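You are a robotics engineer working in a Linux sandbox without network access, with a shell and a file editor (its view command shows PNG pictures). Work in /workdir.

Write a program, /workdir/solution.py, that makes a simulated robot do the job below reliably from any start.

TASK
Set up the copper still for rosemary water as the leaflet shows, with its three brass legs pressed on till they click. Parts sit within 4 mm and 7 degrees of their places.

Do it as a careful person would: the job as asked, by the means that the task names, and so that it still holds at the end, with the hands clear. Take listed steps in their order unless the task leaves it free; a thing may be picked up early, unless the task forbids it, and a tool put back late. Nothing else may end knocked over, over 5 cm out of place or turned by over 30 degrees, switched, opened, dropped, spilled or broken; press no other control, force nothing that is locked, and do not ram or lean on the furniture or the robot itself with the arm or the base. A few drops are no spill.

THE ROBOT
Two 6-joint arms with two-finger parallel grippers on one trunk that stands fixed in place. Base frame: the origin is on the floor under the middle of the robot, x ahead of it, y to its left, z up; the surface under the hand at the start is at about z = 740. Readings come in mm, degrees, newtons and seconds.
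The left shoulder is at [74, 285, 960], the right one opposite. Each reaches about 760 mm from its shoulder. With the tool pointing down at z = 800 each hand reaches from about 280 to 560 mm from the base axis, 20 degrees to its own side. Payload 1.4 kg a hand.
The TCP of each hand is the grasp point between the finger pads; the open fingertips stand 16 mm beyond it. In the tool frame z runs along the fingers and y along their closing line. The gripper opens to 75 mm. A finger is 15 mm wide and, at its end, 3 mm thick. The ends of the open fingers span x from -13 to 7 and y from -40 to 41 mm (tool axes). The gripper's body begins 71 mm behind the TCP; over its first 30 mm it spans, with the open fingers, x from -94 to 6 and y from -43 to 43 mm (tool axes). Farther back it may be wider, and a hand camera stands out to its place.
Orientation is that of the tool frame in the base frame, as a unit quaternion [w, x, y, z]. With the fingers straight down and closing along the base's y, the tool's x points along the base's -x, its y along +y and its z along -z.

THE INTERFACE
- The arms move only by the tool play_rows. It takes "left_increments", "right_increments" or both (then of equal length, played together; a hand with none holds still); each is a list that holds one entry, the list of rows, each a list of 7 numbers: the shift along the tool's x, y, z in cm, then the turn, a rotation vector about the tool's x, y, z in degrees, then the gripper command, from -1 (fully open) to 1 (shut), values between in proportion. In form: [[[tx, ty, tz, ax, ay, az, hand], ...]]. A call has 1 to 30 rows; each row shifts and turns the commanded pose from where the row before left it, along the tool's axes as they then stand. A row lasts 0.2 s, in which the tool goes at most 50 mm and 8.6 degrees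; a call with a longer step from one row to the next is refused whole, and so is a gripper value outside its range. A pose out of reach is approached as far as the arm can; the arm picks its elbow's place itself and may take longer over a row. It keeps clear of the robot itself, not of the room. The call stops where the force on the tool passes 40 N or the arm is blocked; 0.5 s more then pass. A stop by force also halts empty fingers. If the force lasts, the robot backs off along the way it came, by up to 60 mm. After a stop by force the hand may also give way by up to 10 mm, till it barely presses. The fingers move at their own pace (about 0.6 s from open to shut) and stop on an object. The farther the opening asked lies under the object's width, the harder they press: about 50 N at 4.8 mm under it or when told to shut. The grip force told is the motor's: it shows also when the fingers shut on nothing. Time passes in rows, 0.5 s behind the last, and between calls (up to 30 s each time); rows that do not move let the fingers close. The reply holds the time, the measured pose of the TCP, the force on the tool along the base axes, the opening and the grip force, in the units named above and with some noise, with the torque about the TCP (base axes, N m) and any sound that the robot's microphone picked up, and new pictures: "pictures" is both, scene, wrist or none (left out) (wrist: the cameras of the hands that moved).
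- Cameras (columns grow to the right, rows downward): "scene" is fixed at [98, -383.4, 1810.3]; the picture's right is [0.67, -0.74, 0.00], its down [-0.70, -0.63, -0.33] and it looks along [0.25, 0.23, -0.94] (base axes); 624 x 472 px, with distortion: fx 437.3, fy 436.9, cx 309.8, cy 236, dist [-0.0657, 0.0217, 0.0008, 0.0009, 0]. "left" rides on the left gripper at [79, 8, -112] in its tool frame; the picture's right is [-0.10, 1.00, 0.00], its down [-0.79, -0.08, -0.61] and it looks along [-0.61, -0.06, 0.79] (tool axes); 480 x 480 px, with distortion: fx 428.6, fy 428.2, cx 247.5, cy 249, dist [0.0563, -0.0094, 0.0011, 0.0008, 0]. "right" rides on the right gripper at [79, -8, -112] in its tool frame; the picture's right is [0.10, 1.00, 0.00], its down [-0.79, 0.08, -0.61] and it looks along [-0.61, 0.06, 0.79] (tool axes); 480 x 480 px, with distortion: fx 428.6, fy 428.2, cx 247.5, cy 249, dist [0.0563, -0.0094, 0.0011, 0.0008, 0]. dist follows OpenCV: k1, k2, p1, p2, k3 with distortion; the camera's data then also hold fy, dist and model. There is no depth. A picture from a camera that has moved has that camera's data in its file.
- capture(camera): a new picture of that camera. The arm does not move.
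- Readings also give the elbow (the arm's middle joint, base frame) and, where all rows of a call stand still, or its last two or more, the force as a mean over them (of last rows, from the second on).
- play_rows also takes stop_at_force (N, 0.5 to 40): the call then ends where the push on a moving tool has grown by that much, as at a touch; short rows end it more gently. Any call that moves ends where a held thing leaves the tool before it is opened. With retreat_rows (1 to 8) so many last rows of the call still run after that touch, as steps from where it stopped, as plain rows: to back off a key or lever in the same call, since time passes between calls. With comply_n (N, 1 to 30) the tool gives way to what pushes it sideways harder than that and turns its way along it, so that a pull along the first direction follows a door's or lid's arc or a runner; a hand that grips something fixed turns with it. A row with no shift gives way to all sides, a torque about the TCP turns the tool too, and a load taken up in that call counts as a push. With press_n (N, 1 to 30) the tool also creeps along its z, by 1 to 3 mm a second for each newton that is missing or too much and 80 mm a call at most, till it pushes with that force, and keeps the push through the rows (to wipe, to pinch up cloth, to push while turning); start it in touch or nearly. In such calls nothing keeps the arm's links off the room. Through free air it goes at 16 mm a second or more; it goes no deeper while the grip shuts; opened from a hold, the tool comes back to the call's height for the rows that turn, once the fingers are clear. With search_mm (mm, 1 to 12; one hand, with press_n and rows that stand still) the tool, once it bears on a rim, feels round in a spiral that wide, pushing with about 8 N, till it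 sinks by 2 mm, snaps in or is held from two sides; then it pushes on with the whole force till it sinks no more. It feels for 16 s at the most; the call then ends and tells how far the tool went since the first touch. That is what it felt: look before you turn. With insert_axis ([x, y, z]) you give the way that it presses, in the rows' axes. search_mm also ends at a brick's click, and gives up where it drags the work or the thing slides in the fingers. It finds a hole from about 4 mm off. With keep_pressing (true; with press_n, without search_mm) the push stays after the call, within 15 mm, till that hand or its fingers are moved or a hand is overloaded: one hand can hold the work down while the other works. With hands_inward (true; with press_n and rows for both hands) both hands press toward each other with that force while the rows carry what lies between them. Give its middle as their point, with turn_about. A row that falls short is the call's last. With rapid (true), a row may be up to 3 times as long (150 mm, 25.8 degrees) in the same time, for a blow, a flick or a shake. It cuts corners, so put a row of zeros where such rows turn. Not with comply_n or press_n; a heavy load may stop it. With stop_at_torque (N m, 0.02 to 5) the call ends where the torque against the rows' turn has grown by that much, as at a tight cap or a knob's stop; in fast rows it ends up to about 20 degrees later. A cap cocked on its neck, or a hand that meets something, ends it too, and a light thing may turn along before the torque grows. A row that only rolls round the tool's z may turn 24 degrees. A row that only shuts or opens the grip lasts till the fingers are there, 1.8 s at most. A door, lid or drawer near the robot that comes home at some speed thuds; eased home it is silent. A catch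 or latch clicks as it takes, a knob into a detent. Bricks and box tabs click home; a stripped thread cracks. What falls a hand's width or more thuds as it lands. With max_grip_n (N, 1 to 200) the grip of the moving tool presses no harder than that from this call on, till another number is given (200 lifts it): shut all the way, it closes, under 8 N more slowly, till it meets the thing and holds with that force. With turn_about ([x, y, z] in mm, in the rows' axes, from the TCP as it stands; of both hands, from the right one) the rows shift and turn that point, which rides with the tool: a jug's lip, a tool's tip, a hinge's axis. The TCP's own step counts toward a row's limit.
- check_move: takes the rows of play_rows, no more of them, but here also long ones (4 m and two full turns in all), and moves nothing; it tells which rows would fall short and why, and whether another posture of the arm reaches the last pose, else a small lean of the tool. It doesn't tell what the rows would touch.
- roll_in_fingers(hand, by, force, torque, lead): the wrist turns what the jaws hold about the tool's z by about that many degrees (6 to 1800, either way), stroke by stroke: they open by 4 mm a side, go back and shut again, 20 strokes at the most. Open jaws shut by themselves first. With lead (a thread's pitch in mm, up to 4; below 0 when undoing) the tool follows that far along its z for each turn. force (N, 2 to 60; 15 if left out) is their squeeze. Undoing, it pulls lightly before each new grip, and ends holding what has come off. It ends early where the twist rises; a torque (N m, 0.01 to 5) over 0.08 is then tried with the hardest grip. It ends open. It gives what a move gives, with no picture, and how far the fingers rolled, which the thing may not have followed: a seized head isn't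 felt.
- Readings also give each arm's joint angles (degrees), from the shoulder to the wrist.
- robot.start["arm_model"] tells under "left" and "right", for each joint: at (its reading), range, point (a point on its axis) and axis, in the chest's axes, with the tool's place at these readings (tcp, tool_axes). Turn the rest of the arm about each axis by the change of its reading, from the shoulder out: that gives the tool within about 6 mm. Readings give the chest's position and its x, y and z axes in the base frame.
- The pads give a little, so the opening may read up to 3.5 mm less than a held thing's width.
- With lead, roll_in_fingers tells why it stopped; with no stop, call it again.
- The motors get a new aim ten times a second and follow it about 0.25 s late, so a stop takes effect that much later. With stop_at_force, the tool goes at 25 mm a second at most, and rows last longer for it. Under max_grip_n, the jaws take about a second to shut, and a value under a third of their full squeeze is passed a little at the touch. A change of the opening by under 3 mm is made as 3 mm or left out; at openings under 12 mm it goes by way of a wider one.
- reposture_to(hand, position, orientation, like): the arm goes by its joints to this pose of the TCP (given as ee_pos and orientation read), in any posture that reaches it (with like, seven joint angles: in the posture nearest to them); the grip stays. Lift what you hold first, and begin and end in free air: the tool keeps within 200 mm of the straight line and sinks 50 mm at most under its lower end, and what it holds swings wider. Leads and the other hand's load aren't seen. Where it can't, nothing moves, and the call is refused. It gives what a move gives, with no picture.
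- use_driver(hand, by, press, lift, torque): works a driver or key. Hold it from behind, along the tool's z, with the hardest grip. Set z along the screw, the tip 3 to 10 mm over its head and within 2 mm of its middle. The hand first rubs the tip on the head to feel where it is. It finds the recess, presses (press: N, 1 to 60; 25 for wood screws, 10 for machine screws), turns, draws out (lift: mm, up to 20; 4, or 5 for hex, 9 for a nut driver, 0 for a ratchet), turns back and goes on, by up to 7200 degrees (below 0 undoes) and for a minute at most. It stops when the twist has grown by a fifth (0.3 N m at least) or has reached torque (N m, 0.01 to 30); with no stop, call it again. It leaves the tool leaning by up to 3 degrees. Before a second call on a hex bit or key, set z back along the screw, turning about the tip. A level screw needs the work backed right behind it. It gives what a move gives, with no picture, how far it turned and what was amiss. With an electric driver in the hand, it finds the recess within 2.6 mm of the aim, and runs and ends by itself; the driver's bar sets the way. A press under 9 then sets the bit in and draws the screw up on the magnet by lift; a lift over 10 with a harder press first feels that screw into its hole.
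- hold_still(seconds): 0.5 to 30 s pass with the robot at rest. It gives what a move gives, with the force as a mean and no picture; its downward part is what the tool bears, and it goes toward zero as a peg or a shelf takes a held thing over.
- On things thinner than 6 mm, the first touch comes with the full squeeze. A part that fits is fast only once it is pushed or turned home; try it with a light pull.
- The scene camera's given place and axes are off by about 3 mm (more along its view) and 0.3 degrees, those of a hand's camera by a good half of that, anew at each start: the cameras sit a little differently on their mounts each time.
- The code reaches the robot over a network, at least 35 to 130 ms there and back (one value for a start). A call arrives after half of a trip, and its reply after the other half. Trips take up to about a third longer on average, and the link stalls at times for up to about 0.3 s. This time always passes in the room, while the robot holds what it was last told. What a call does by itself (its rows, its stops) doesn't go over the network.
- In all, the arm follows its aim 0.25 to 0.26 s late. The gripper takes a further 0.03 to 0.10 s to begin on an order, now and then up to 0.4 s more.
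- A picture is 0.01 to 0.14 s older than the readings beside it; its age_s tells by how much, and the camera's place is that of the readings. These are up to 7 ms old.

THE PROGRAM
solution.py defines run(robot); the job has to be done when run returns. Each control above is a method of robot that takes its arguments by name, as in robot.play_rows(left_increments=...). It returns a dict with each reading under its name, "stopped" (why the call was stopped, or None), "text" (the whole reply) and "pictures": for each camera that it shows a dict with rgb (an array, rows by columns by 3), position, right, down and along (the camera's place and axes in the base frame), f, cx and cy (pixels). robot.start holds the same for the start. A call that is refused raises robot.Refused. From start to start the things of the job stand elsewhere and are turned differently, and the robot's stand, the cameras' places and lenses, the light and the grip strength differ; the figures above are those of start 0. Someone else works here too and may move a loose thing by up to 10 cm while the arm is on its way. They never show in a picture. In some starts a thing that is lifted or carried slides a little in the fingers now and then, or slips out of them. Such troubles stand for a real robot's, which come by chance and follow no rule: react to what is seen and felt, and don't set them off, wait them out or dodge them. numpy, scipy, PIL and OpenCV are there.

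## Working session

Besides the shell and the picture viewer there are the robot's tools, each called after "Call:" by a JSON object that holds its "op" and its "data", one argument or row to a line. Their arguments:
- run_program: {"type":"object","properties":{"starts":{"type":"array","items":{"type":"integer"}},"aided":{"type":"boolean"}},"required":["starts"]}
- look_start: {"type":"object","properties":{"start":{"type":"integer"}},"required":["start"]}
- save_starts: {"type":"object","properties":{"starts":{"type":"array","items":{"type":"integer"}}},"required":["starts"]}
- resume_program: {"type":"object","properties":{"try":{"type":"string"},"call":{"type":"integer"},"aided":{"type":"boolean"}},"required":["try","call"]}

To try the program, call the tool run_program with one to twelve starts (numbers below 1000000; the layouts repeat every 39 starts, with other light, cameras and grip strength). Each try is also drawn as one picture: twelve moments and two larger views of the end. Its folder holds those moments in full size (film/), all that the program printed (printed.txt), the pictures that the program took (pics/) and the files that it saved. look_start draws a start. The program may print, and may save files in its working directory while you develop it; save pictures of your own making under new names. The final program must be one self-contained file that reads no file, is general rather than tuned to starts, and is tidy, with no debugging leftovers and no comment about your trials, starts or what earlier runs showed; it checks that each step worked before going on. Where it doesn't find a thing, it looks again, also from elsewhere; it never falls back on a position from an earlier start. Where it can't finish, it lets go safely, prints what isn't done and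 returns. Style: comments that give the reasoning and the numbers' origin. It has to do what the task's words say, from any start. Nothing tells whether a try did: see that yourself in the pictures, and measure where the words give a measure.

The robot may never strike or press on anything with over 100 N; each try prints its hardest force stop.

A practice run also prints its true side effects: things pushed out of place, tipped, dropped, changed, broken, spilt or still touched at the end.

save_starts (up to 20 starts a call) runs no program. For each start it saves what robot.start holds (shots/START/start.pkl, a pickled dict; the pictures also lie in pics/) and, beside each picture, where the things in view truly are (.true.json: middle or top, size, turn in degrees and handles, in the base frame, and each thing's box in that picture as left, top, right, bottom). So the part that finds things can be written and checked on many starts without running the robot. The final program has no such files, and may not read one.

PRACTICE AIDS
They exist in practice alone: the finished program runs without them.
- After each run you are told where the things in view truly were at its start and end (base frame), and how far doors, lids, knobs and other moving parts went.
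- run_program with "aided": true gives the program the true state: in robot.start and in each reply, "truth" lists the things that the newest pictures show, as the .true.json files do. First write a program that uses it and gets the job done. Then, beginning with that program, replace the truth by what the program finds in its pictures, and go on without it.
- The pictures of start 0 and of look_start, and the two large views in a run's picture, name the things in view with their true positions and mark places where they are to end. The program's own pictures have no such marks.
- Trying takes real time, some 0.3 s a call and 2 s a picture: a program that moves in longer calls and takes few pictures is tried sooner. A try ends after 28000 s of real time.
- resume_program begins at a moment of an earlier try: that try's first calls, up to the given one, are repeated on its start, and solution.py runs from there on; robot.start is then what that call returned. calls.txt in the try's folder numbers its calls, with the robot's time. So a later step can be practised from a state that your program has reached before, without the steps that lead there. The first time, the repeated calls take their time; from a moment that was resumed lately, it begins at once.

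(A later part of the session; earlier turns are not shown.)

```bash
cd /workdir && ls && wc -l src/*.py exp/*.py && cat src/a_kin.py src/b_shape.py
```

```text
exp
geo.py
old
pics
runs
shots
solution.py
src
start0
v
  168 src/a_kin.py
  236 src/b_shape.py
   69 src/c_parts.py
  224 src/d_pic.py
   68 src/e_belief.py
  164 src/f_arm.py
  160 src/g_cell.py
   14 exp/base.py
   13 exp/c1.py
   10 exp/c2.py
   14 exp/c3.py
    8 exp/c4.py
   34 exp/c5.py
    4 exp/crop.py
    4 exp/dev.py
   23 exp/devlib.py
   34 exp/drive.py
   18 exp/e1.py
   10 exp/g1.py
   25 exp/g2.py
    8 exp/g3.py
   20 exp/k1.py
   10 exp/k2.py
   10 exp/k3.py
   15 exp/kin_check.py
   52 exp/lib.py
   16 exp/ov0.py
   19 exp/room.py
   23 exp/room2.py
   42 exp/t_fit.py
    8 exp/t_models.py
 1523 total
import functools
import itertools

import cv2
import numpy as np
from scipy.linalg import block_diag
from scipy.sparse.csgraph import dijkstra
from scipy.spatial import ConvexHull, cKDTree
from scipy.spatial.transform import Rotation

# ----------------------------------------------------------------------------------------------
# Poses are 4x4 matrices (mm) and angles are degrees. A "step" is a shift and a rotation vector
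# in a pose's own axes, as in the robot's rows.
# ----------------------------------------------------------------------------------------------
X, Y, Z = np.eye(3)
RAD = np.pi / 180
DOWN = np.diag([-1.0, 1, -1])       # the tool with its fingers down, closing along the base's y


def norm(v):
    return np.sqrt(np.sum(np.square(v), -1))


def unit(v):
    return v / np.maximum(norm(v), 1e-9)[..., None]


def angle(a, b):
    return np.degrees(np.arccos(np.clip(np.sum(unit(a) * unit(b), -1), -1, 1)))


def skew(v):
    return np.array([[0, -v[2], v[1]], [v[2], 0, -v[0]], [-v[1], v[0], 0]])


def rot(vector):
    return Rotation.from_rotvec(vector, degrees=True).as_matrix()


def about(axis, degrees):
    a, K = np.asarray(degrees, float)[..., None, None] * RAD, skew(axis)
    return np.eye(3) + np.sin(a) * K + (1 - np.cos(a)) * (K @ K)


def swing(a, b):
    """The shortest turn that takes direction a to direction b."""
    axis = np.cross(a, b)
    if norm(axis) < 1e-9:
        axis = np.cross(a, X if abs(unit(a)[0]) < 0.9 else Y)
    return rot(unit(axis) * angle(a, b))


def pose(R=np.eye(3), p=(0, 0, 0)):
    R, p = np.asarray(R, float), np.asarray(p, float)
    T = np.zeros(np.broadcast_shapes(R.shape[:-2], p.shape[:-1]) + (4, 4))
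    T[..., :3, :3], T[..., :3, 3], T[..., 3, 3] = R, p, 1
    return T


def inv(T):
    R = np.swapaxes(T[..., :3, :3], -1, -2)
    return pose(R, -(R @ T[..., :3, 3:])[..., 0])


def apply(T, points):
    return np.asarray(points, float) @ np.swapaxes(T[..., :3, :3], -1, -2) + (
        T[:3, 3] if T.ndim == 2 else T[..., None, :3, 3])


def shifted(T, by):
    return pose(T[..., :3, :3], T[..., :3, 3] + by)


def stepped(T, step):
    return T @ pose(rot(step[..., 3:]), step[..., :3])


def gap(A, B):
    """The step that takes A to B."""
    T = inv(A) @ B
    return np.concatenate([T[..., :3, 3], Rotation.from_matrix(T[..., :3, :3]).as_rotvec(degrees=True)], -1)


def adjoint(T):
    """Turns a small step of T into the same motion as a step of the frame that T is given in."""
    R = T[:3, :3]
    return np.block([[R, skew(T[:3, 3]) @ R * RAD], [np.zeros((3, 3)), R]])


def heading(v):
    return np.degrees(np.arctan2(v[..., 1], v[..., 0]))


def direction(azimuth, elevation=0.0):
    a, e = np.broadcast_arrays(np.multiply(azimuth, RAD), np.multiply(elevation, RAD))
    return np.stack([np.cos(a) * np.cos(e), np.sin(a) * np.cos(e), np.sin(e)], -1)


def grid(*axes):
    """All combinations of the values, one flat array for each axis."""
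    return [a.ravel() for a in np.meshgrid(*axes, indexing="ij")]


# ----------------------------------------------------------------------------------------------
# The arm, from its shoulder. These figures are robot.start["arm_model"] turned to the readings
# HOME. The two arms are alike but for the sense of joints 1, 5 and 6; the code counts as the
# right arm does, and leaves out the idle third entry of the readings.
# ----------------------------------------------------------------------------------------------
HOME = np.array([0.0, 0, 90, 90, 90, 0])
POINTS = np.array([[0.0, 0, 0], [20, 0, 0], [20, 0, 264], [265, 0, 324], [265, 0, 250], [265, 0, 250]])
AXES = np.array([Z, Y, Y, Y, -X, -Z])
TCP_HOME = pose(DOWN, [221, 0, 83.7])
SHOULDER = {"left": pose(p=[60, 300, 960]), "right": pose(p=[60, -300, 960])}
LOW = np.array([-140.0, -88, 2, -88, 2, -118])
HIGH = np.array([140.0, 118, 175, 88, 178, 118])


def forward(q):
    """The tool's pose at joint angles q, and each joint's point and axis."""
    T, points, axes = pose(p=np.zeros(q.shape[:-1] + (3,))), [], []
    for j in range(6):
        points.append(T[..., :3, :3] @ POINTS[j] + T[..., :3, 3])
        axes.append(T[..., :3, :3] @ AXES[j])
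        R = about(AXES[j], q[..., j] - HOME[j])
        T = T @ pose(R, POINTS[j] - R @ POINTS[j])
    return T @ TCP_HOME, np.stack(points, -2), np.stack(axes, -2)


def twists(q):
    """Column j is the step of the shoulder's frame that moves the tool as a degree of joint j does."""
    _, points, axes = forward(q)
    return np.c_[np.cross(points, axes) * RAD, axes].T


def inverse(T):
    """Joint angles (elbow up) for tool poses T; nan where out of reach.

    Joints 2 to 4 are parallel and the axes of 5 and 6 meet, so that point lies in the upright
    plane through the shoulder, which gives joint 1; the rest is a triangle in that plane."""
    R = T[..., :3, :3]
    wrist = T[..., :3, 3] + R @ (DOWN @ (POINTS[5] - TCP_HOME[:3, 3]))
    q1 = np.arctan2(wrist[..., 1], wrist[..., 0])
    out = direction(q1 / RAD)
    lateral = np.einsum("...i,...ij->...j", np.cross(Z, out), R)
    q5 = np.arccos(np.clip(lateral[..., 2], -1, 1))
    q6 = np.arctan2(lateral[..., 0], lateral[..., 1])
    pitch = np.arctan2(-np.sum(R[..., 2] * out, -1), -R[..., 2, 2])
    drop, upper, fore = POINTS[3, 2] - POINTS[4, 2], POINTS[2, 2], POINTS[3] - POINTS[2]
    r = np.sum(wrist * out, -1) + drop * np.sin(pitch) - POINTS[1, 0]
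    z = wrist[..., 2] + drop * np.cos(pitch)
    cosine = (r * r + z * z - upper ** 2 - fore @ fore) / (2 * upper * norm(fore))
    bend = np.arccos(np.where(abs(cosine) <= 1, cosine, np.nan))
    q2 = np.arctan2(r, z) - np.arctan2(norm(fore) * np.sin(bend), upper + norm(fore) * np.cos(bend))
    q3 = bend + np.arctan2(fore[2], fore[0])
    q = np.degrees(np.stack([q1, q2, q3, pitch + np.pi - q2 - q3, q5, q6], -1))
    return (q + 180) % 360 - 180


def gravity_torques(q):
    """N m about each joint, for masses (kg) guessed from the links' sizes; only the trend matters."""
    T, points, axes = forward(q)
    torques = np.zeros(q.shape)
    for mass, at, last in ((1.5, points[..., 1:3, :].mean(-2), 1), (1.0, points[..., 2:4, :].mean(-2), 2),
                           (0.5, points[..., 3, :], 2), (0.4, points[..., 4, :], 3),
                           (0.9, points[..., 4, :] + 70 * T[..., :3, 2], 5)):
        moment = np.cross(at[..., None, :] - points, -Z) * mass * 9.81e-3
        torques += np.sum(moment * axes, -1) * (np.arange(6) <= last)
    return torques


# ----------------------------------------------------------------------------------------------
# Shapes: turned pieces and convex blocks. They give the edges seen from a point (to be matched
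# with a picture), what a ray hits (to tell what is hidden) and distances (to keep clear).
# ----------------------------------------------------------------------------------------------
MAT, TABLE, WOOD, COPPER, BRASS, RED, BLUE, STEEL, BLACK, WHITE, HERB, OTHER = range(12)


class Lathe:
    """A profile of (radius, height[, material]) corners turned about the z axis of `at`.

    It runs outward along the foot, up the outside and inward over the top. A material holds
    from its corner on. A plain piece shows no edge but its silhouette."""

    def __init__(self, *corners, at=np.eye(4), plain=False):
        self.at, self.plain = at, plain
        self.rz = np.array([c[:2] for c in corners], float)
        materials = [corners[0][2]]
        for corner in corners[1:-1]:
            materials.append(corner[2] if len(corner) > 2 else materials[-1])
        self.material = np.array(materials)


def rod(start, end, radius, material):
    along = np.subtract(end, start)
    return Lathe((0, 0, material), (radius, 0), (radius, norm(along)), (0, norm(along)),
                 at=pose(swing(Z, along), start), plain=True)


class Hull:
    def __init__(self, corners, material):
        self.corners, self.material = np.array(corners, float), material
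        self.planes = np.unique(ConvexHull(self.corners).equations.round(6), axis=0)


class Box(Hull):
    """With a `rounding` (the radius of its edges) a box shows its silhouette as edges."""

    def __init__(self, low, high, material=OTHER, rounding=0.0):
        self.low, self.high, self.rounding = np.array(low, float), np.array(high, float), rounding
        super().__init__(list(itertools.product(*zip(self.low + rounding / 4, self.high - rounding / 4))), material)


class Shape:
    SPACING = 1.5       # mm between edge samples: about 4 px at the fingers

    def __init__(self, *pieces):
        self.hulls = [p for p in pieces if isinstance(p, Hull)]
        self.lathes = [p for p in pieces if isinstance(p, Lathe)]
        strips = [(p.at[:3, 3], p.at[:3, 2], p.rz[i], p.rz[i + 1], p.material[i])
                  for p in self.lathes for i in range(len(p.material))]
        self.origin, self.axis, self.start, self.end, self.material = map(np.array, zip(*strips))
        self.length = norm(self.end - self.start)
        self.normal = unit(self.end - self.start)[:, ::-1] * [1, -1]
        rows = [row for piece in self.lathes for row in self._circles(piece)]
        rows += [row for box in self.hulls if getattr(box, "rounding", 0) for row in self._box_edges(box)]
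        self.points, self.tangents, self.face_a, self.face_b, self.sharp, self.rounding = map(
            np.concatenate, zip(*rows))
        counts = (self.length / self.SPACING).round().astype(int) * (self.normal[:, 0] > 0.05)
        self.limb_strip = np.repeat(np.arange(len(counts)), counts)
        self.limb_share = np.concatenate([(np.arange(n) + 0.5) / max(n, 1) for n in counts])
        corners = np.concatenate([self.points] + [hull.corners for hull in self.hulls])
        self.low, self.high = corners.min(0), corners.max(0)
        self.centre = (self.low + self.high) / 2
        self.radius = norm(corners - self.centre).max() + 1

    def skin(self):
        """A few points spread evenly over the surface, each the farthest from those before it."""
        points = self.edges(self.centre + [1e4, 0, 0])[0]
        chosen, far = [], norm(points - self.centre)
        for _ in range(48):
            chosen.append(points[far.argmax()])
            far = np.minimum(far, norm(points - chosen[-1]))
        return np.array(chosen)

    def _circles(self, piece):
        """Points on the circle of each corner, with the faces that meet there."""
        normals = unit(np.diff(piece.rz, axis=0))[:, ::-1] * [1, -1]
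        closed = np.allclose(piece.rz[0], piece.rz[-1])
        for i, (r, z) in enumerate(piece.rz[:-1] if closed else piece.rz):
            if r < 0.5:
                continue
            a, b = (i - 1, i) if closed else (max(i - 1, 0), min(i, len(normals) - 1))
            sharp = not piece.plain and (
                a == b or normals[a] @ normals[b] < 0.85 or piece.material[a] != piece.material[b])
            turn = np.linspace(0, 360, max(16, int(2 * np.pi * r / self.SPACING)), endpoint=False)
            out, up = direction(turn) @ piece.at[:3, :3].T, piece.at[:3, 2]
            yield (piece.at[:3, 3] + r * out + z * up, np.cross(up, out), normals[a, 0] * out + normals[a, 1] * up,
                   normals[b, 0] * out + normals[b, 1] * up, np.full(len(out), sharp), np.zeros(len(out)))

    def _box_edges(self, box):
        ends = np.array([box.low + box.rounding, box.high - box.rounding])
        for (k, i, j), a, b in itertools.product(((0, 1, 2), (1, 2, 0), (2, 0, 1)), (0, 1), (0, 1)):
            count = int((box.high - box.low)[k] / 3 / self.SPACING + 0.25)
            points, ones = np.zeros((count, 3)), np.ones((count, 1))
            points[:, k] = np.linspace(*ends[:, k], count + 2)[1:-1]
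            points[:, i], points[:, j] = ends[a, i], ends[b, j]
            yield (points, ones * np.eye(3)[k], ones * (2 * a - 1) * np.eye(3)[i], ones * (2 * b - 1) * np.eye(3)[j],
                   np.full(count, False), np.full(count, box.rounding))

    def edges(self, eye):
        """Points, tangents and whether each is an edge as seen from `eye` (nothing hidden yet)."""
        sight = eye - self.points
        front_a, front_b = np.sum(self.face_a * sight, 1) > 0, np.sum(self.face_b * sight, 1) > 0
        rim = unit(np.cross(self.tangents, sight))
        rim *= (self.rounding * np.sign(np.sum(rim * (self.face_a + self.face_b), 1)))[:, None]
        points, tangents = [self.points + rim], [self.tangents]
        active = [(front_a != front_b) | self.sharp & front_a]
        # A cone's silhouette is the pair of its lines along which the normal is square to the sight.
        i = self.limb_strip
        axis, (nr, nz), run = self.axis[i], self.normal[i].T, (self.end - self.start)[i]
        r, z = (self.start[i] + self.limb_share[:, None] * run).T
        height = np.sum((eye - self.origin[i]) * axis, 1)
        toward = eye - self.origin[i] - height[:, None] * axis
        cosine = (r - nz * (height - z) / nr) / np.maximum(norm(toward), 1e-6)
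        sine = np.sqrt(np.clip(1 - cosine ** 2, 0, 1))
        for sign in (-1, 1):
            out = cosine[:, None] * unit(toward) + sign * sine[:, None] * np.cross(axis, unit(toward))
            points.append(self.origin[i] + r[:, None] * out + z[:, None] * axis)
            tangents.append(unit(run[:, :1] * out + run[:, 1:] * axis))
            active.append(sine > 0)
        return np.concatenate(points), np.concatenate(tangents), np.concatenate(active)

    def hit(self, eye, rays):
        """Distance to, and material of, the first surface along each unit ray from `eye`."""
        distance, material = np.full(len(rays), np.inf), np.full(len(rays), OTHER)
        offset = self.centre - eye
        near = np.flatnonzero(offset @ offset - np.maximum(rays @ offset, 0) ** 2 < self.radius ** 2)
        if not len(near):
            return distance, material
        rays = rays[near]
        with np.errstate(all="ignore"):
            # On a strip nr * r = k - nz * z; squared, this is a quadratic along the ray.
            (nr, nz), e = self.normal.T, eye - self.origin
            ez, dz = np.sum(e * self.axis, 1), rays @ self.axis.T
            dd, ed, ee = 1 - dz * dz, rays @ e.T - ez * dz, np.sum(e * e, 1) - ez * ez
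            k = np.sum(self.normal * self.start, 1) - nz * ez
            a, b, c = nr * nr * dd - (nz * dz) ** 2, nr * nr * ed + k * nz * dz, nr * nr * ee - k * k
            t = (-b - np.sign(nr) * np.sqrt(np.where(nr == 0, 0, b * b - a * c))) / a
            r, z = np.sqrt(ee + t * (2 * ed + t * dd)) - self.start[:, 0], ez + t * dz - self.start[:, 1]
            along = z * nr - r * nz
            t = np.where((t > 0) & (along >= 0) & (along <= self.length) & (abs(r * nr + z * nz) < 0.02), t, np.inf)
            best, kind = t.min(1), self.material[t.argmin(1)]
            for hull in self.hulls:
                slope = hull.planes[:, :3] @ rays.T
                t = -(hull.planes @ np.r_[eye, 1])[:, None] / slope
                enter, leave = np.where(slope < 0, t, -np.inf).max(0), np.where(slope >= 0, t, np.inf).min(0)
                first = (enter < leave) & (enter > 0) & (enter < best)
                best, kind = np.where(first, enter, best), np.where(first, hull.material, kind)
        distance[near], material[near] = best, kind
        return distance, material

    def distance(self, points, reach):
        """How far each point lies outside (negative: inside); `reach` stands for anything farther."""
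        result = np.full(len(points), float(reach))
        near = np.flatnonzero(np.all((points > self.low - reach) & (points < self.high + reach), 1))
        if not len(near):
            return result
        p = points[near]
        z = p @ self.axis.T - np.sum(self.origin * self.axis, 1)
        square = np.sum(p * p, 1)[:, None] - 2 * p @ self.origin.T + np.sum(self.origin ** 2, 1)
        r, z = np.sqrt(np.maximum(square - z * z, 0)) - self.start[:, 0], z - self.start[:, 1]
        (nr, nz), rows = self.normal.T, np.arange(len(p))
        along, out = z * nr - r * nz, r * nr + z * nz
        beyond = along - np.clip(along, 0, self.length)
        nearest = (out * out + 1.01 * beyond * beyond).argmin(1)
        out, beyond = out[rows, nearest], beyond[rows, nearest]
        best = np.hypot(out, beyond) * np.where(out < -abs(beyond), -1, 1)
        for hull in self.hulls:
            best = np.minimum(best, (hull.planes[:, :3] @ p.T + hull.planes[:, 3:]).max(0))
        result[near] = np.minimum(best, reach)
        return result


def trace(scene, rays):
    """Distance, material and index of the first of the (shape, pose) along each ray from the origin."""
    distance, material, index = np.full(len(rays), np.inf), np.full(len(rays), OTHER), np.full(len(rays), -1)
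    for k, (shape, T) in enumerate(scene):
        d, m = shape.hit(-T[:3, 3] @ T[:3, :3], rays @ T[:3, :3])
        first = d < distance
        distance[first], material[first], index[first] = d[first], m[first], k
    return distance, material, index


def distance_to(scene, points, reach):
    flat, best = points.reshape(-1, 3), np.full(points.size // 3, float(reach))
    low, high = flat.min(0), flat.max(0)
    for shape, T in scene:
        centre = apply(T, shape.centre)
        if norm(centre - np.clip(centre, low, high)) < shape.radius + reach:
            best = np.minimum(best, shape.distance((flat - T[:3, 3]) @ T[:3, :3], reach))
    return best.reshape(points.shape[:-1])


# The hand in the tool's frame, after the task's figures and triangulation in the cameras' pictures.
# Sections of a finger: z, x of its back edge, x of its front edge, thickness.
FINGER = np.array([[15, -5, 5.5, 2.6], [10, -12, 6, 3.3], [-7, -26, 6.5, 6.2], [-20, -37, 7, 10.6],
                   [-45, -60, 7, 21], [-62, -94, 7, 26]])


@functools.lru_cache(maxsize=None)
def hand_shape(opening):
    """Fingers and the plate that they run on come first: they are what the hand's camera sees."""
    half = opening / 2
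    fingers = [Hull([(x, sign * (half + y), z) for z, back, front, thick in FINGER[i:i + 2]
                     for x in (back, front) for y in (0, thick)], BLACK)
               for sign in (-1, 1) for i in range(len(FINGER) - 1)]
    wide = max(45, half + 26)
    return Shape(*fingers, Box((-94, -wide, -88), (7, wide, -61), BLACK), Box((-98, -15, -115), (-70, 15, -88), BLACK),
                 Box((64, -22, -134), (102, 22, -98), BLACK), rod((-44, 0, -200), (-44, 0, -88), 30, BLACK),
                 rod((-20, 0, -118), (70, 0, -118), 9, BLACK))


@functools.lru_cache(maxsize=None)
def hand_balls(opening):
    """Rows of x, y, z, radius that fill the hand, the finer the nearer the fingertips."""
    balls = []
    for z in (13.7, 10, 5, -1, -8, -17, -28, -41, -54):
        back, front, thick = (np.interp(-z, -FINGER[:, 0], FINGER[:, k]) for k in (1, 2, 3))
        for x in np.linspace(back + thick / 2, front - thick / 2, 3 if z > 10 else 4):
            balls += [(x, sign * (opening + thick) / 2, z, thick / 2) for sign in (-1, 1)]
    wide = max(45, opening / 2 + 26) - 13
    balls += [(x, y, -74, 15) for x in np.linspace(-81, -6, 4) for y in np.linspace(-wide, wide, 5)]
    balls += [(-44, 0, z, 33) for z in (-110, -140, -170)] + [(-84, 0, -102, 18)]
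    balls += [(x, 0, -118, 12) for x in (0, 20, 40, 60)] + [(83, y, -116, 21) for y in (-7, 7)]
    return np.array(balls)


def link_balls(points, axes):
    """Balls along upper arm, forearm and wrist, and on the motor of joint 5, which sticks out."""
    centres = [points[..., j, :] * (1 - t) + points[..., j + 1, :] * t
               for j, shares in ((1, (0.5, 0.75, 1)), (2, (0.2, 0.4, 0.6, 0.8, 1)), (3, (0.5,))) for t in shares]
    centres.append(points[..., 4, :] - 58 * axes[..., 4, :])
    return np.stack(centres, -2), np.array([45, 45, 55, 55, 50, 45, 42, 42, 38, 40])
```

```bash
cd /workdir && cat src/c_parts.py src/d_pic.py
```

```text
# ----------------------------------------------------------------------------------------------
# The kit. Each part's frame has its origin under its middle and z up as it sits in the still.
# Overall sizes are the kit's; the profiles were fitted to close pictures of the parts.
# ----------------------------------------------------------------------------------------------
class Kind:
    """grips: (height of the point between the pads, its distance from the axis, width there).
    folds: in how many turns about z it looks alike (0: round)."""

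    def __init__(self, name, shape, grips=(), folds=0, squeeze=30):
        self.name, self.shape, self.grips, self.folds, self.squeeze = name, shape, grips, folds, squeeze


def on(x, y=0.0, z=0.0):
    return pose(p=(x, y, z))


TABLE_TOP, BOARD_TOP = 740, 748
BIG_RING, SMALL_RING = on(-68, 0, 20), on(66, 0, 20)
PINS = [pose(p=46 * direction(a)) for a in (0, 120, 240)]

PLINTH = Kind("plinth", Shape(
    Box((-135, -64.8, 0), (135, 64.8, 19.8), WOOD, 2.8),
    Lathe((45.5, 0, WOOD), (45.5, 7, STEEL), (42.4, 7), (41.1, 4, WOOD), (41.1, 0), at=BIG_RING),
    Lathe((21.5, 0, WOOD), (21.5, 7, STEEL), (18.9, 7), (17.9, 4.8, WOOD), (17.9, 0), at=SMALL_RING),
    *[Lathe((3.5, 0, WOOD), (3.5, 10.4, STEEL), (2.9, 12), (0, 12), at=SMALL_RING @ pin) for pin in PINS]), folds=1)
BOARD = Kind("board", Shape(Box((-160, -400, 0), (160, 400, 8), MAT, 1.5),
                            Lathe((9, 8, MAT), (9, 20), (0, 20), at=on(-105, 67))), folds=1)
BOILER = Kind("boiler", Shape(Lathe(
    (0, 0, COPPER), (40, 0), (40, 8), (46, 14), (48, 24), (46, 34), (38, 46), (25, 56), (25, 70), (22.5, 70), (22.5, 56),
    (44, 24), (0, 3))), [(62, 0, 50)])
BOTTLE = Kind("bottle", Shape(Lathe((0, 0, BLUE), (17, 0), (17, 35), (8.5, 42), (8.5, 54), (5.5, 54), (5.5, 42), (0, 42))),
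              [(24, 0, 34), (48, 0, 17)])
SEAL = Kind("seal", Shape(Lathe((25.6, 0, RED), (29, 0), (29, 11), (22.2, 11), (22.2, 8), (25.6, 8), (25.6, 0))),
            [(8, 0, 58)], squeeze=8)
CONE = Kind("drip cone", Shape(Lathe((0, 0, WHITE), (4, 0), (4, 10), (15, 25), (15, 33), (13, 33), (2, 12), (0, 12))),
            [(28, 0, 30)], squeeze=15)
COLUMN = Kind("column", Shape(Lathe((15, 0, BRASS), (21.5, 0), (21.5, 10, COPPER), (24.5, 10), (24.5, 62), (22, 62), (22, 12),
                                    (15, 12), (15, 0))), [(48, 0, 49)])
BASKET = Kind("herb basket", Shape(Lathe((0, 0, WHITE), (20.5, 0), (20.5, 28), (18.5, 28), (18.5, 22, HERB), (3, 22, STEEL),
                                         (3, 50, BLACK), (6, 50), (6, 64), (0, 64))), [(58, 0, 12)])
DOME = Kind("dome", Shape(Lathe((0, 0, BRASS), (21.5, 0), (21.5, 10, COPPER), (27, 14), (29, 24), (26, 35), (16, 45), (8, 48, BRASS),
                                (8, 62), (5, 62), (5, 52), (0, 52))), [(56, 0, 16), (24, 0, 58)])
LEG = Kind("leg", Shape(Lathe((0, 0, BRASS), (7, 0), (7, 93), (3.5, 93), (3.5, 99), (2.5, 101), (0, 101))), [(78, 0, 14)], squeeze=50)
CRADLE = Kind("cradle", Shape(
    Lathe((8, 0, BLACK), (38, 0), (38, 6), (34, 6), (34, 17), (30, 17), (30, 6), (8, 6), (8, 0)),
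    *[Lathe((4, 0, BLACK), (9, 0), (9, 7), (4, 7), (4, 0), at=pin) for pin in PINS]), [(14, 0, 68), (13, 32, 4)], folds=3)
COOLER = Kind("cooler", Shape(Lathe((6, 0, COPPER), (28.5, 0), (28.5, 56), (30, 58), (28.5, 60), (26.5, 60), (26.5, 3), (6, 3), (6, 0))),
              [(48, 0, 59)])
COIL = Kind("coil", Shape(Lathe((0, 0, COPPER), (4, 0), (4, 12, BRASS), (11, 12), (11, 16, COPPER), (21, 20), (21, 66), (4, 72), (4, 79, BRASS),
                                (8, 79), (8, 93), (5, 93), (5, 83), (0, 83))), [(87, 0, 16)])
PIPE = Kind("pipe", Shape(
    rod((-55, 0, 48), (55, 0, 48), 5.5, COPPER), Lathe((7, 52, BRASS), (7, 68), (3, 68), (3, 58), (0, 58)),
    *[piece for x in (-67, 67) for piece in (
        rod((x, 0, 16), (x, 0, 38), 5.5, COPPER), rod((x, 0, 36), (x * 55 / 67, 0, 48), 5.5, COPPER),
        Lathe((0, 0, BRASS), (4.5, 0), (4.5, 10), (7.5, 10), (7.5, 16), (0, 16), at=on(x)))]), [(62, 0, 14)], folds=2)
THERMOMETER = Kind("thermometer", Shape(Lathe((0, 0, STEEL), (2.5, 0), (2.5, 14), (4, 14), (4, 20), (15, 20), (15, 30, WHITE), (0, 30))),
                   [(25, 0, 30)], squeeze=15)

# What stands round the board, from the middle of its underside: table, wall, shelves, a cloth, and
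# the wedge that the leaning leaflet stays within however it is turned.
TABLE_SHAPE = Shape(Box((-215, -665, -30), (640, 550, 0), TABLE), rod((385, -550, 0), (385, -550, 75), 125, OTHER))
AROUND = Shape(Box((-900, -900, 0), (900, -660, 900)), Box((150, 590, 0), (900, 900, 250)),
               Hull([(x, y, z) for x, z in ((182, 0), (335, 270), (600, 0), (600, 270)) for y in (-290, 240)], OTHER),
               rod((600, 0, 0), (600, 0, 1), 1, OTHER))
# The robot's own platform and mast, in the base frame.
STAND = Shape(Box((-120, -452, 790), (168, 452, 870)), rod((0, 0, 870), (0, 0, 1500), 45, OTHER),
              *[rod((60, y, 870), (60, y, 1000), 50, OTHER) for y in (-300, 300)])


# ----------------------------------------------------------------------------------------------
# Pictures
# ----------------------------------------------------------------------------------------------
# Mean and spread of (log brightness, log red/green, log green/blue) of each material, taken
# relative to the grey gripper in the same picture, which removes exposure and colour cast.
COLOURS = np.array([
    [0.95, -0.14, -0.03, 0.40, 0.04, 0.05],     # mat
    [1.35, 0.05, 0.15, 0.35, 0.04, 0.06],       # table
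    [0.50, 0.26, 0.22, 0.40, 0.07, 0.09],       # wood
    [0.60, 0.65, 0.70, 0.70, 0.25, 0.30],       # copper
    [0.50, 0.14, 1.20, 0.60, 0.10, 0.40],       # brass
    [0.60, 0.95, 0.00, 0.50, 0.20, 0.12],       # red
    [0.30, -0.50, -0.85, 0.50, 0.20, 0.25],     # blue
    [0.90, 0.00, 0.00, 0.60, 0.06, 0.08],       # steel
    [-0.40, 0.00, 0.00, 0.40, 0.06, 0.07],      # black
    [1.50, -0.03, -0.04, 0.35, 0.04, 0.05],     # white
    [0.30, -0.35, 0.35, 0.60, 0.12, 0.20]])     # herb


def colour_features(rgb):
    r, g, b = np.moveaxis(np.log(rgb + 4), -1, 0)      # the 4 keeps the grain of dark pixels small
    return np.stack([np.log(rgb.mean(-1) + 4), r - g, g - b], -1)


def colour_bin(colour):
    """Index into the table of likenesses; the bins are finest near grey, where materials crowd."""
    light = np.clip(colour[..., 0] * 6 + 12.5, 0, 31).astype(np.int32)
    hue = np.clip(np.arcsinh(colour[..., 1:] * 10) * 7 + 28.5, 0, 55).astype(np.int32)
    return (light * 56 + hue[..., 0]) * 56 + hue[..., 1]


@functools.lru_cache(maxsize=None)
def likeness_table():
    """For each material and colour bin how well they fit: 1 for the material that fits best."""
    hues = np.sinh((np.arange(56) - 28) / 7) / 10
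    colours = np.stack(grid((np.arange(32) - 12) / 6, hues, hues), -1)
    fits = np.array([(1 + np.sum(((colours - row[:3]) / row[3:]) ** 2, -1) / 5) ** -4 / np.sqrt(row[3:].prod())
                     for row in COLOURS])
    return np.sqrt(np.concatenate([fits / fits.max(0), np.ones_like(fits[:1])])).astype(np.float32)


def sample(image, uv):
    flat = np.ascontiguousarray(uv.reshape(len(uv), -1, 2), np.float32)
    out = cv2.remap(image, flat, None, cv2.INTER_LINEAR, borderMode=cv2.BORDER_REPLICATE)
    return out.reshape(uv.shape[:-1] + image.shape[2:])


class Lens:
    def __init__(self, data):
        self.focal = np.array([data["f"], data.get("fy", data["f"])], float)
        self.middle = np.array([data["cx"], data["cy"]], float) - 0.5
        self.dist = np.array(data.get("dist", np.zeros(5)), float)
        self.size = np.array(np.shape(data["rgb"])[1::-1])

    def project(self, points):
        """Pixels of points in the camera's frame (OpenCV's lens model)."""
        x, y = np.moveaxis(points[..., :2] / np.maximum(points[..., 2:], 1), -1, 0)
        k1, k2, p1, p2, k3 = self.dist
        rr = np.minimum(x * x + y * y, 2)
        gain = 1 + rr * (k1 + rr * (k2 + rr * k3))
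        return np.stack([x * gain + 2 * p1 * x * y + p2 * (rr + 2 * x * x),
                         y * gain + 2 * p2 * x * y + p1 * (rr + 2 * y * y)], -1) * self.focal + self.middle

    def rays(self, uv):
        flat = (uv - self.middle) / self.focal
        points = np.concatenate([flat, np.ones_like(flat[..., :1])], -1)
        for _ in range(2):
            points[..., :2] += (uv - self.project(points)) / self.focal
        return unit(points)


class Picture(Lens):
    def __init__(self, data, mount, opening):
        super().__init__(data)
        hand = np.zeros(self.size[::-1], np.uint8)
        for hull in hand_shape(opening).hulls[:-2]:
            corners = self.project(apply(inv(mount), hull.corners))
            cv2.fillConvexPoly(hand, cv2.convexHull(corners.round().astype(np.int32)), 1)
        outside = cv2.distanceTransform(1 - hand, cv2.DIST_L2, 3)
        self.free = outside > 4 + np.arange(self.size[1])[:, None] ** 2 / 25000     # nearer is less sure
        self.rgb = cv2.GaussianBlur(np.asarray(data["rgb"], np.float32), (0, 0), 0.8)
        self.grey = colour_features(np.median(self.rgb[cv2.erode(hand, np.ones((25, 25))) > 0][::7], 0))
        self.colour = colour_features(cv2.GaussianBlur(self.rgb, (0, 0), 0.6)) - self.grey
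        self.bin = colour_bin(self.colour)

    def clear(self, uv):
        inside = np.all((uv > 3) & (uv < self.size - 4), -1)
        u, v = np.moveaxis(np.where(inside[..., None], uv + 0.5, 0).astype(int), -1, 0)
        return inside & self.free[v, u]

    def likeness(self, material, uv):
        """The fit of the colour at uv (n, ..., 2) to each row's material (n)."""
        u, v = np.moveaxis(np.clip(uv + 0.5, 0, self.size - 1).astype(int), -1, 0)
        return likeness_table()[material.reshape((-1,) + (1,) * (u.ndim - 1)), self.bin[v, u]]


class Outline:
    """The visible edges of a shape at pose T in the camera, with the materials on both sides."""

    def __init__(self, picture, shape, T, others, most=600):
        points, tangents, active = shape.edges(-T[:3, 3] @ T[:3, :3])
        source = np.flatnonzero(active)
        at = apply(T, points[source])
        uv = picture.project(at)
        keep = np.flatnonzero((at[:, 2] > 30) & picture.clear(uv))
        # Samples closer than 3 px along an edge would only repeat each other.
        stride = max(1.0, 3 * norm(apply(T, shape.centre)) / picture.focal[0] / shape.SPACING * (not shape.hulls),
                     len(keep) / most)
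        keep = keep[np.arange(0, len(keep) - 0.5, stride).astype(int)]
        source, at, uv = source[keep], at[keep], uv[keep]
        along = picture.project(at + 0.2 * tangents[source] @ T[:3, :3].T) - uv
        normal = unit(along)[:, ::-1] * [1, -1]
        rays = picture.rays(np.concatenate([uv - 1.5 * normal, uv + 1.5 * normal]))
        distance, material, index = (a.reshape(2, -1) for a in trace([(shape, T)] + others, rays))
        pixel = norm(at) / picture.focal[0]
        # An edge shows if the shape is there on one side, and the sight gets that far on one side.
        seen = np.any(index == 0, 0) & (distance.max(0) > norm(at) - 0.7 - 3 * pixel)
        seen &= ~np.any((index != 0) & (distance < norm(at) - 4), 0) & (norm(along) > 0.05 / pixel)
        seen &= shape.hit(-T[:3, 3] @ T[:3, :3], unit(at) @ T[:3, :3])[0] > norm(at) - 4
        # A faint edge (one material) right beside a plain one (two materials) would snap to that.
        strong = material[0] != material[1]
        if np.any(seen & strong):
            seen &= strong | (cKDTree(uv[seen & strong]).query(uv)[0] > 3.5)
        self.source, self.uv, self.normal = source[seen], uv[seen], normal[seen]
        self.local, self.material, self.own = points[self.source], material[:, seen], index[:, seen] == 0
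        self.weight = np.where(strong[seen], 1, 0.35)

    def __len__(self):
        return len(self.uv)

    def response(self, picture, uv, rows=slice(None)):
        """Contrast across the edges if they lay at uv (n, ..., 2), and a merit from 0 to 1.

        The merit grows with the contrast (half at a twentieth of the brightness) and with the fit
        of the colours on both sides; what lies behind the shape is less certain and counts less."""
        shape = (-1,) + (1,) * (uv.ndim - 2)
        normal = self.normal[rows].reshape(shape + (2,))
        before, after = sample(picture.rgb, uv - 0.8 * normal), sample(picture.rgb, uv + 0.8 * normal)
        contrast = norm(after - before)
        merit = picture.clear(uv) / (1 + ((0.0144 * (before + after).sum(-1) + 2.5) / (contrast + 1e-3)) ** 2)
        for k, sign in enumerate((-1, 1)):
            floor = np.where(self.own[k, rows], 0.12, 0.35).reshape(shape)
            merit = merit * (floor + (1 - floor) * picture.likeness(self.material[k, rows], uv + sign * 2 * normal))
        return contrast, merit

    def candidates(self, picture, reach):
        """Along each normal, the offsets (px) of the peaks of contrast and their merits."""
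        s = np.arange(-reach, reach + 0.1, 0.7)
        contrast, merit = self.response(picture, self.uv[:, None] + s[:, None] * self.normal[:, None])
        a, b, c = contrast[:, :-2], contrast[:, 1:-1], contrast[:, 2:]
        offset = s[1:-1] + 0.7 * np.clip(0.5 * (c - a) / np.maximum(2 * b - a - c, 1e-6), -0.5, 0.5)
        merit = ((b > a) & (b >= c)) * merit[:, 1:-1]
        order = np.argsort(-merit, 1)[:, :5]
        return np.take_along_axis(offset, order, 1), np.take_along_axis(merit, order, 1)

    def jacobian(self, picture, T):
        """Pixels along each normal for a step of the pose."""
        at = apply(T, self.local)
        flat = self.normal * picture.focal / at[:, 2:]
        shift = np.c_[flat, -np.sum(flat * at[:, :2], 1) / at[:, 2]] @ T[:3, :3]
        return np.c_[shift, np.cross(self.local, shift) * RAD]


class Sighting:
    """The pose of a shape whose edges fit a picture best, given a guess and its covariance.

    quality is the share of the edges that were found (0 to 1), information tells how sharply they
    fix the pose, and step leads from the guess to it."""
    FEWEST = 14

    def __init__(self, picture, shape, guess, cov, others):
        self.guess, self.pose, self.step, self.quality = guess, guess, np.zeros(6), 0.0
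        self.outline = Outline(picture, shape, guess, others)
        if not self.visible:
            return
        J = self.outline.jacobian(picture, guess)
        doubt = np.sqrt(np.percentile(np.sum(J @ cov * J, 1), 90))
        if doubt > 2.5:
            self._slide(picture, cov)
        # From wide to narrow, each edge is drawn to the peaks near it in proportion to their merits.
        rounds = ((10.5, (5, 3.5, 2.5)), (6.3, (2.5, 1.8, 1.2)), (3.5, (1.1, 0.8, 0.7)))
        prior = np.linalg.inv(cov)
        for reach, widths in rounds[0 if doubt > 4 else 1:]:
            if self.step.any():
                self.outline = Outline(picture, shape, self.pose, others)
            if not self.visible:
                return
            offset, merit = self.outline.candidates(picture, reach)
            # The 7th unknown: blur and glare make a silhouette look up to half a pixel fat or thin.
            J = np.c_[self.outline.jacobian(picture, self.pose), -np.diff(1.0 * self.outline.own, axis=0).T]
            x, start, P = np.zeros(7), np.r_[self.step, 0], block_diag(prior, 0.3 ** -2)
            for width in np.repeat(widths, 3):
                share = merit * np.exp(-0.5 * ((offset - (J @ x)[:, None]) / width) ** 2)
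                share /= share.sum(1, keepdims=True) + 0.1
                weight = self.outline.weight / width ** 2 / 2
                H = J.T @ ((weight * share.sum(1))[:, None] * J)
                x = np.linalg.solve(H + P, J.T @ (weight * np.sum(share * offset, 1)) - P @ start)
            self.step = self.step + x[:6]
            self.pose = stepped(guess, self.step)
        self.found = share.sum(1)
        self.quality = np.average(self.found, weights=self.outline.weight)
        self.information = H[:6, :6] - np.outer(H[6, :6], H[6, :6]) / (H[6, 6] + P[6, 6])

    @property
    def visible(self):
        return len(self.outline) >= self.FEWEST

    def _slide(self, picture, cov):
        """Shift the whole outline over the part of the picture where it may be."""
        middle = self.outline.local.mean(0)
        nudged = apply(stepped(self.guess, np.eye(6) * 0.01), middle[None])[:, 0]
        G = (picture.project(nudged) - picture.project(apply(self.guess, middle))).T / 0.01
        C = G @ cov @ G.T + np.eye(2)
        spread = np.sqrt(np.diag(C))
        shifts = np.stack(grid(*[np.arange(-3.5 * s, 3.5 * s, max(1.2, np.sqrt(spread.prod()) / 9)) for s in spread]), 1)
        odds = np.sum(shifts @ np.linalg.inv(C) * shifts, 1)
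        shifts, odds = shifts[odds < 12], odds[odds < 12]
        rows = slice(None, None, 1 + len(self.outline) // 100)
        merit = self.outline.response(picture, self.outline.uv[rows, None] + shifts, rows)[1]
        best = np.argmax(self.outline.weight[rows] @ merit * (1 - 0.01 * odds))
        self.step = cov @ G.T @ np.linalg.solve(C, shifts[best])
        self.pose = stepped(self.guess, self.step)
```

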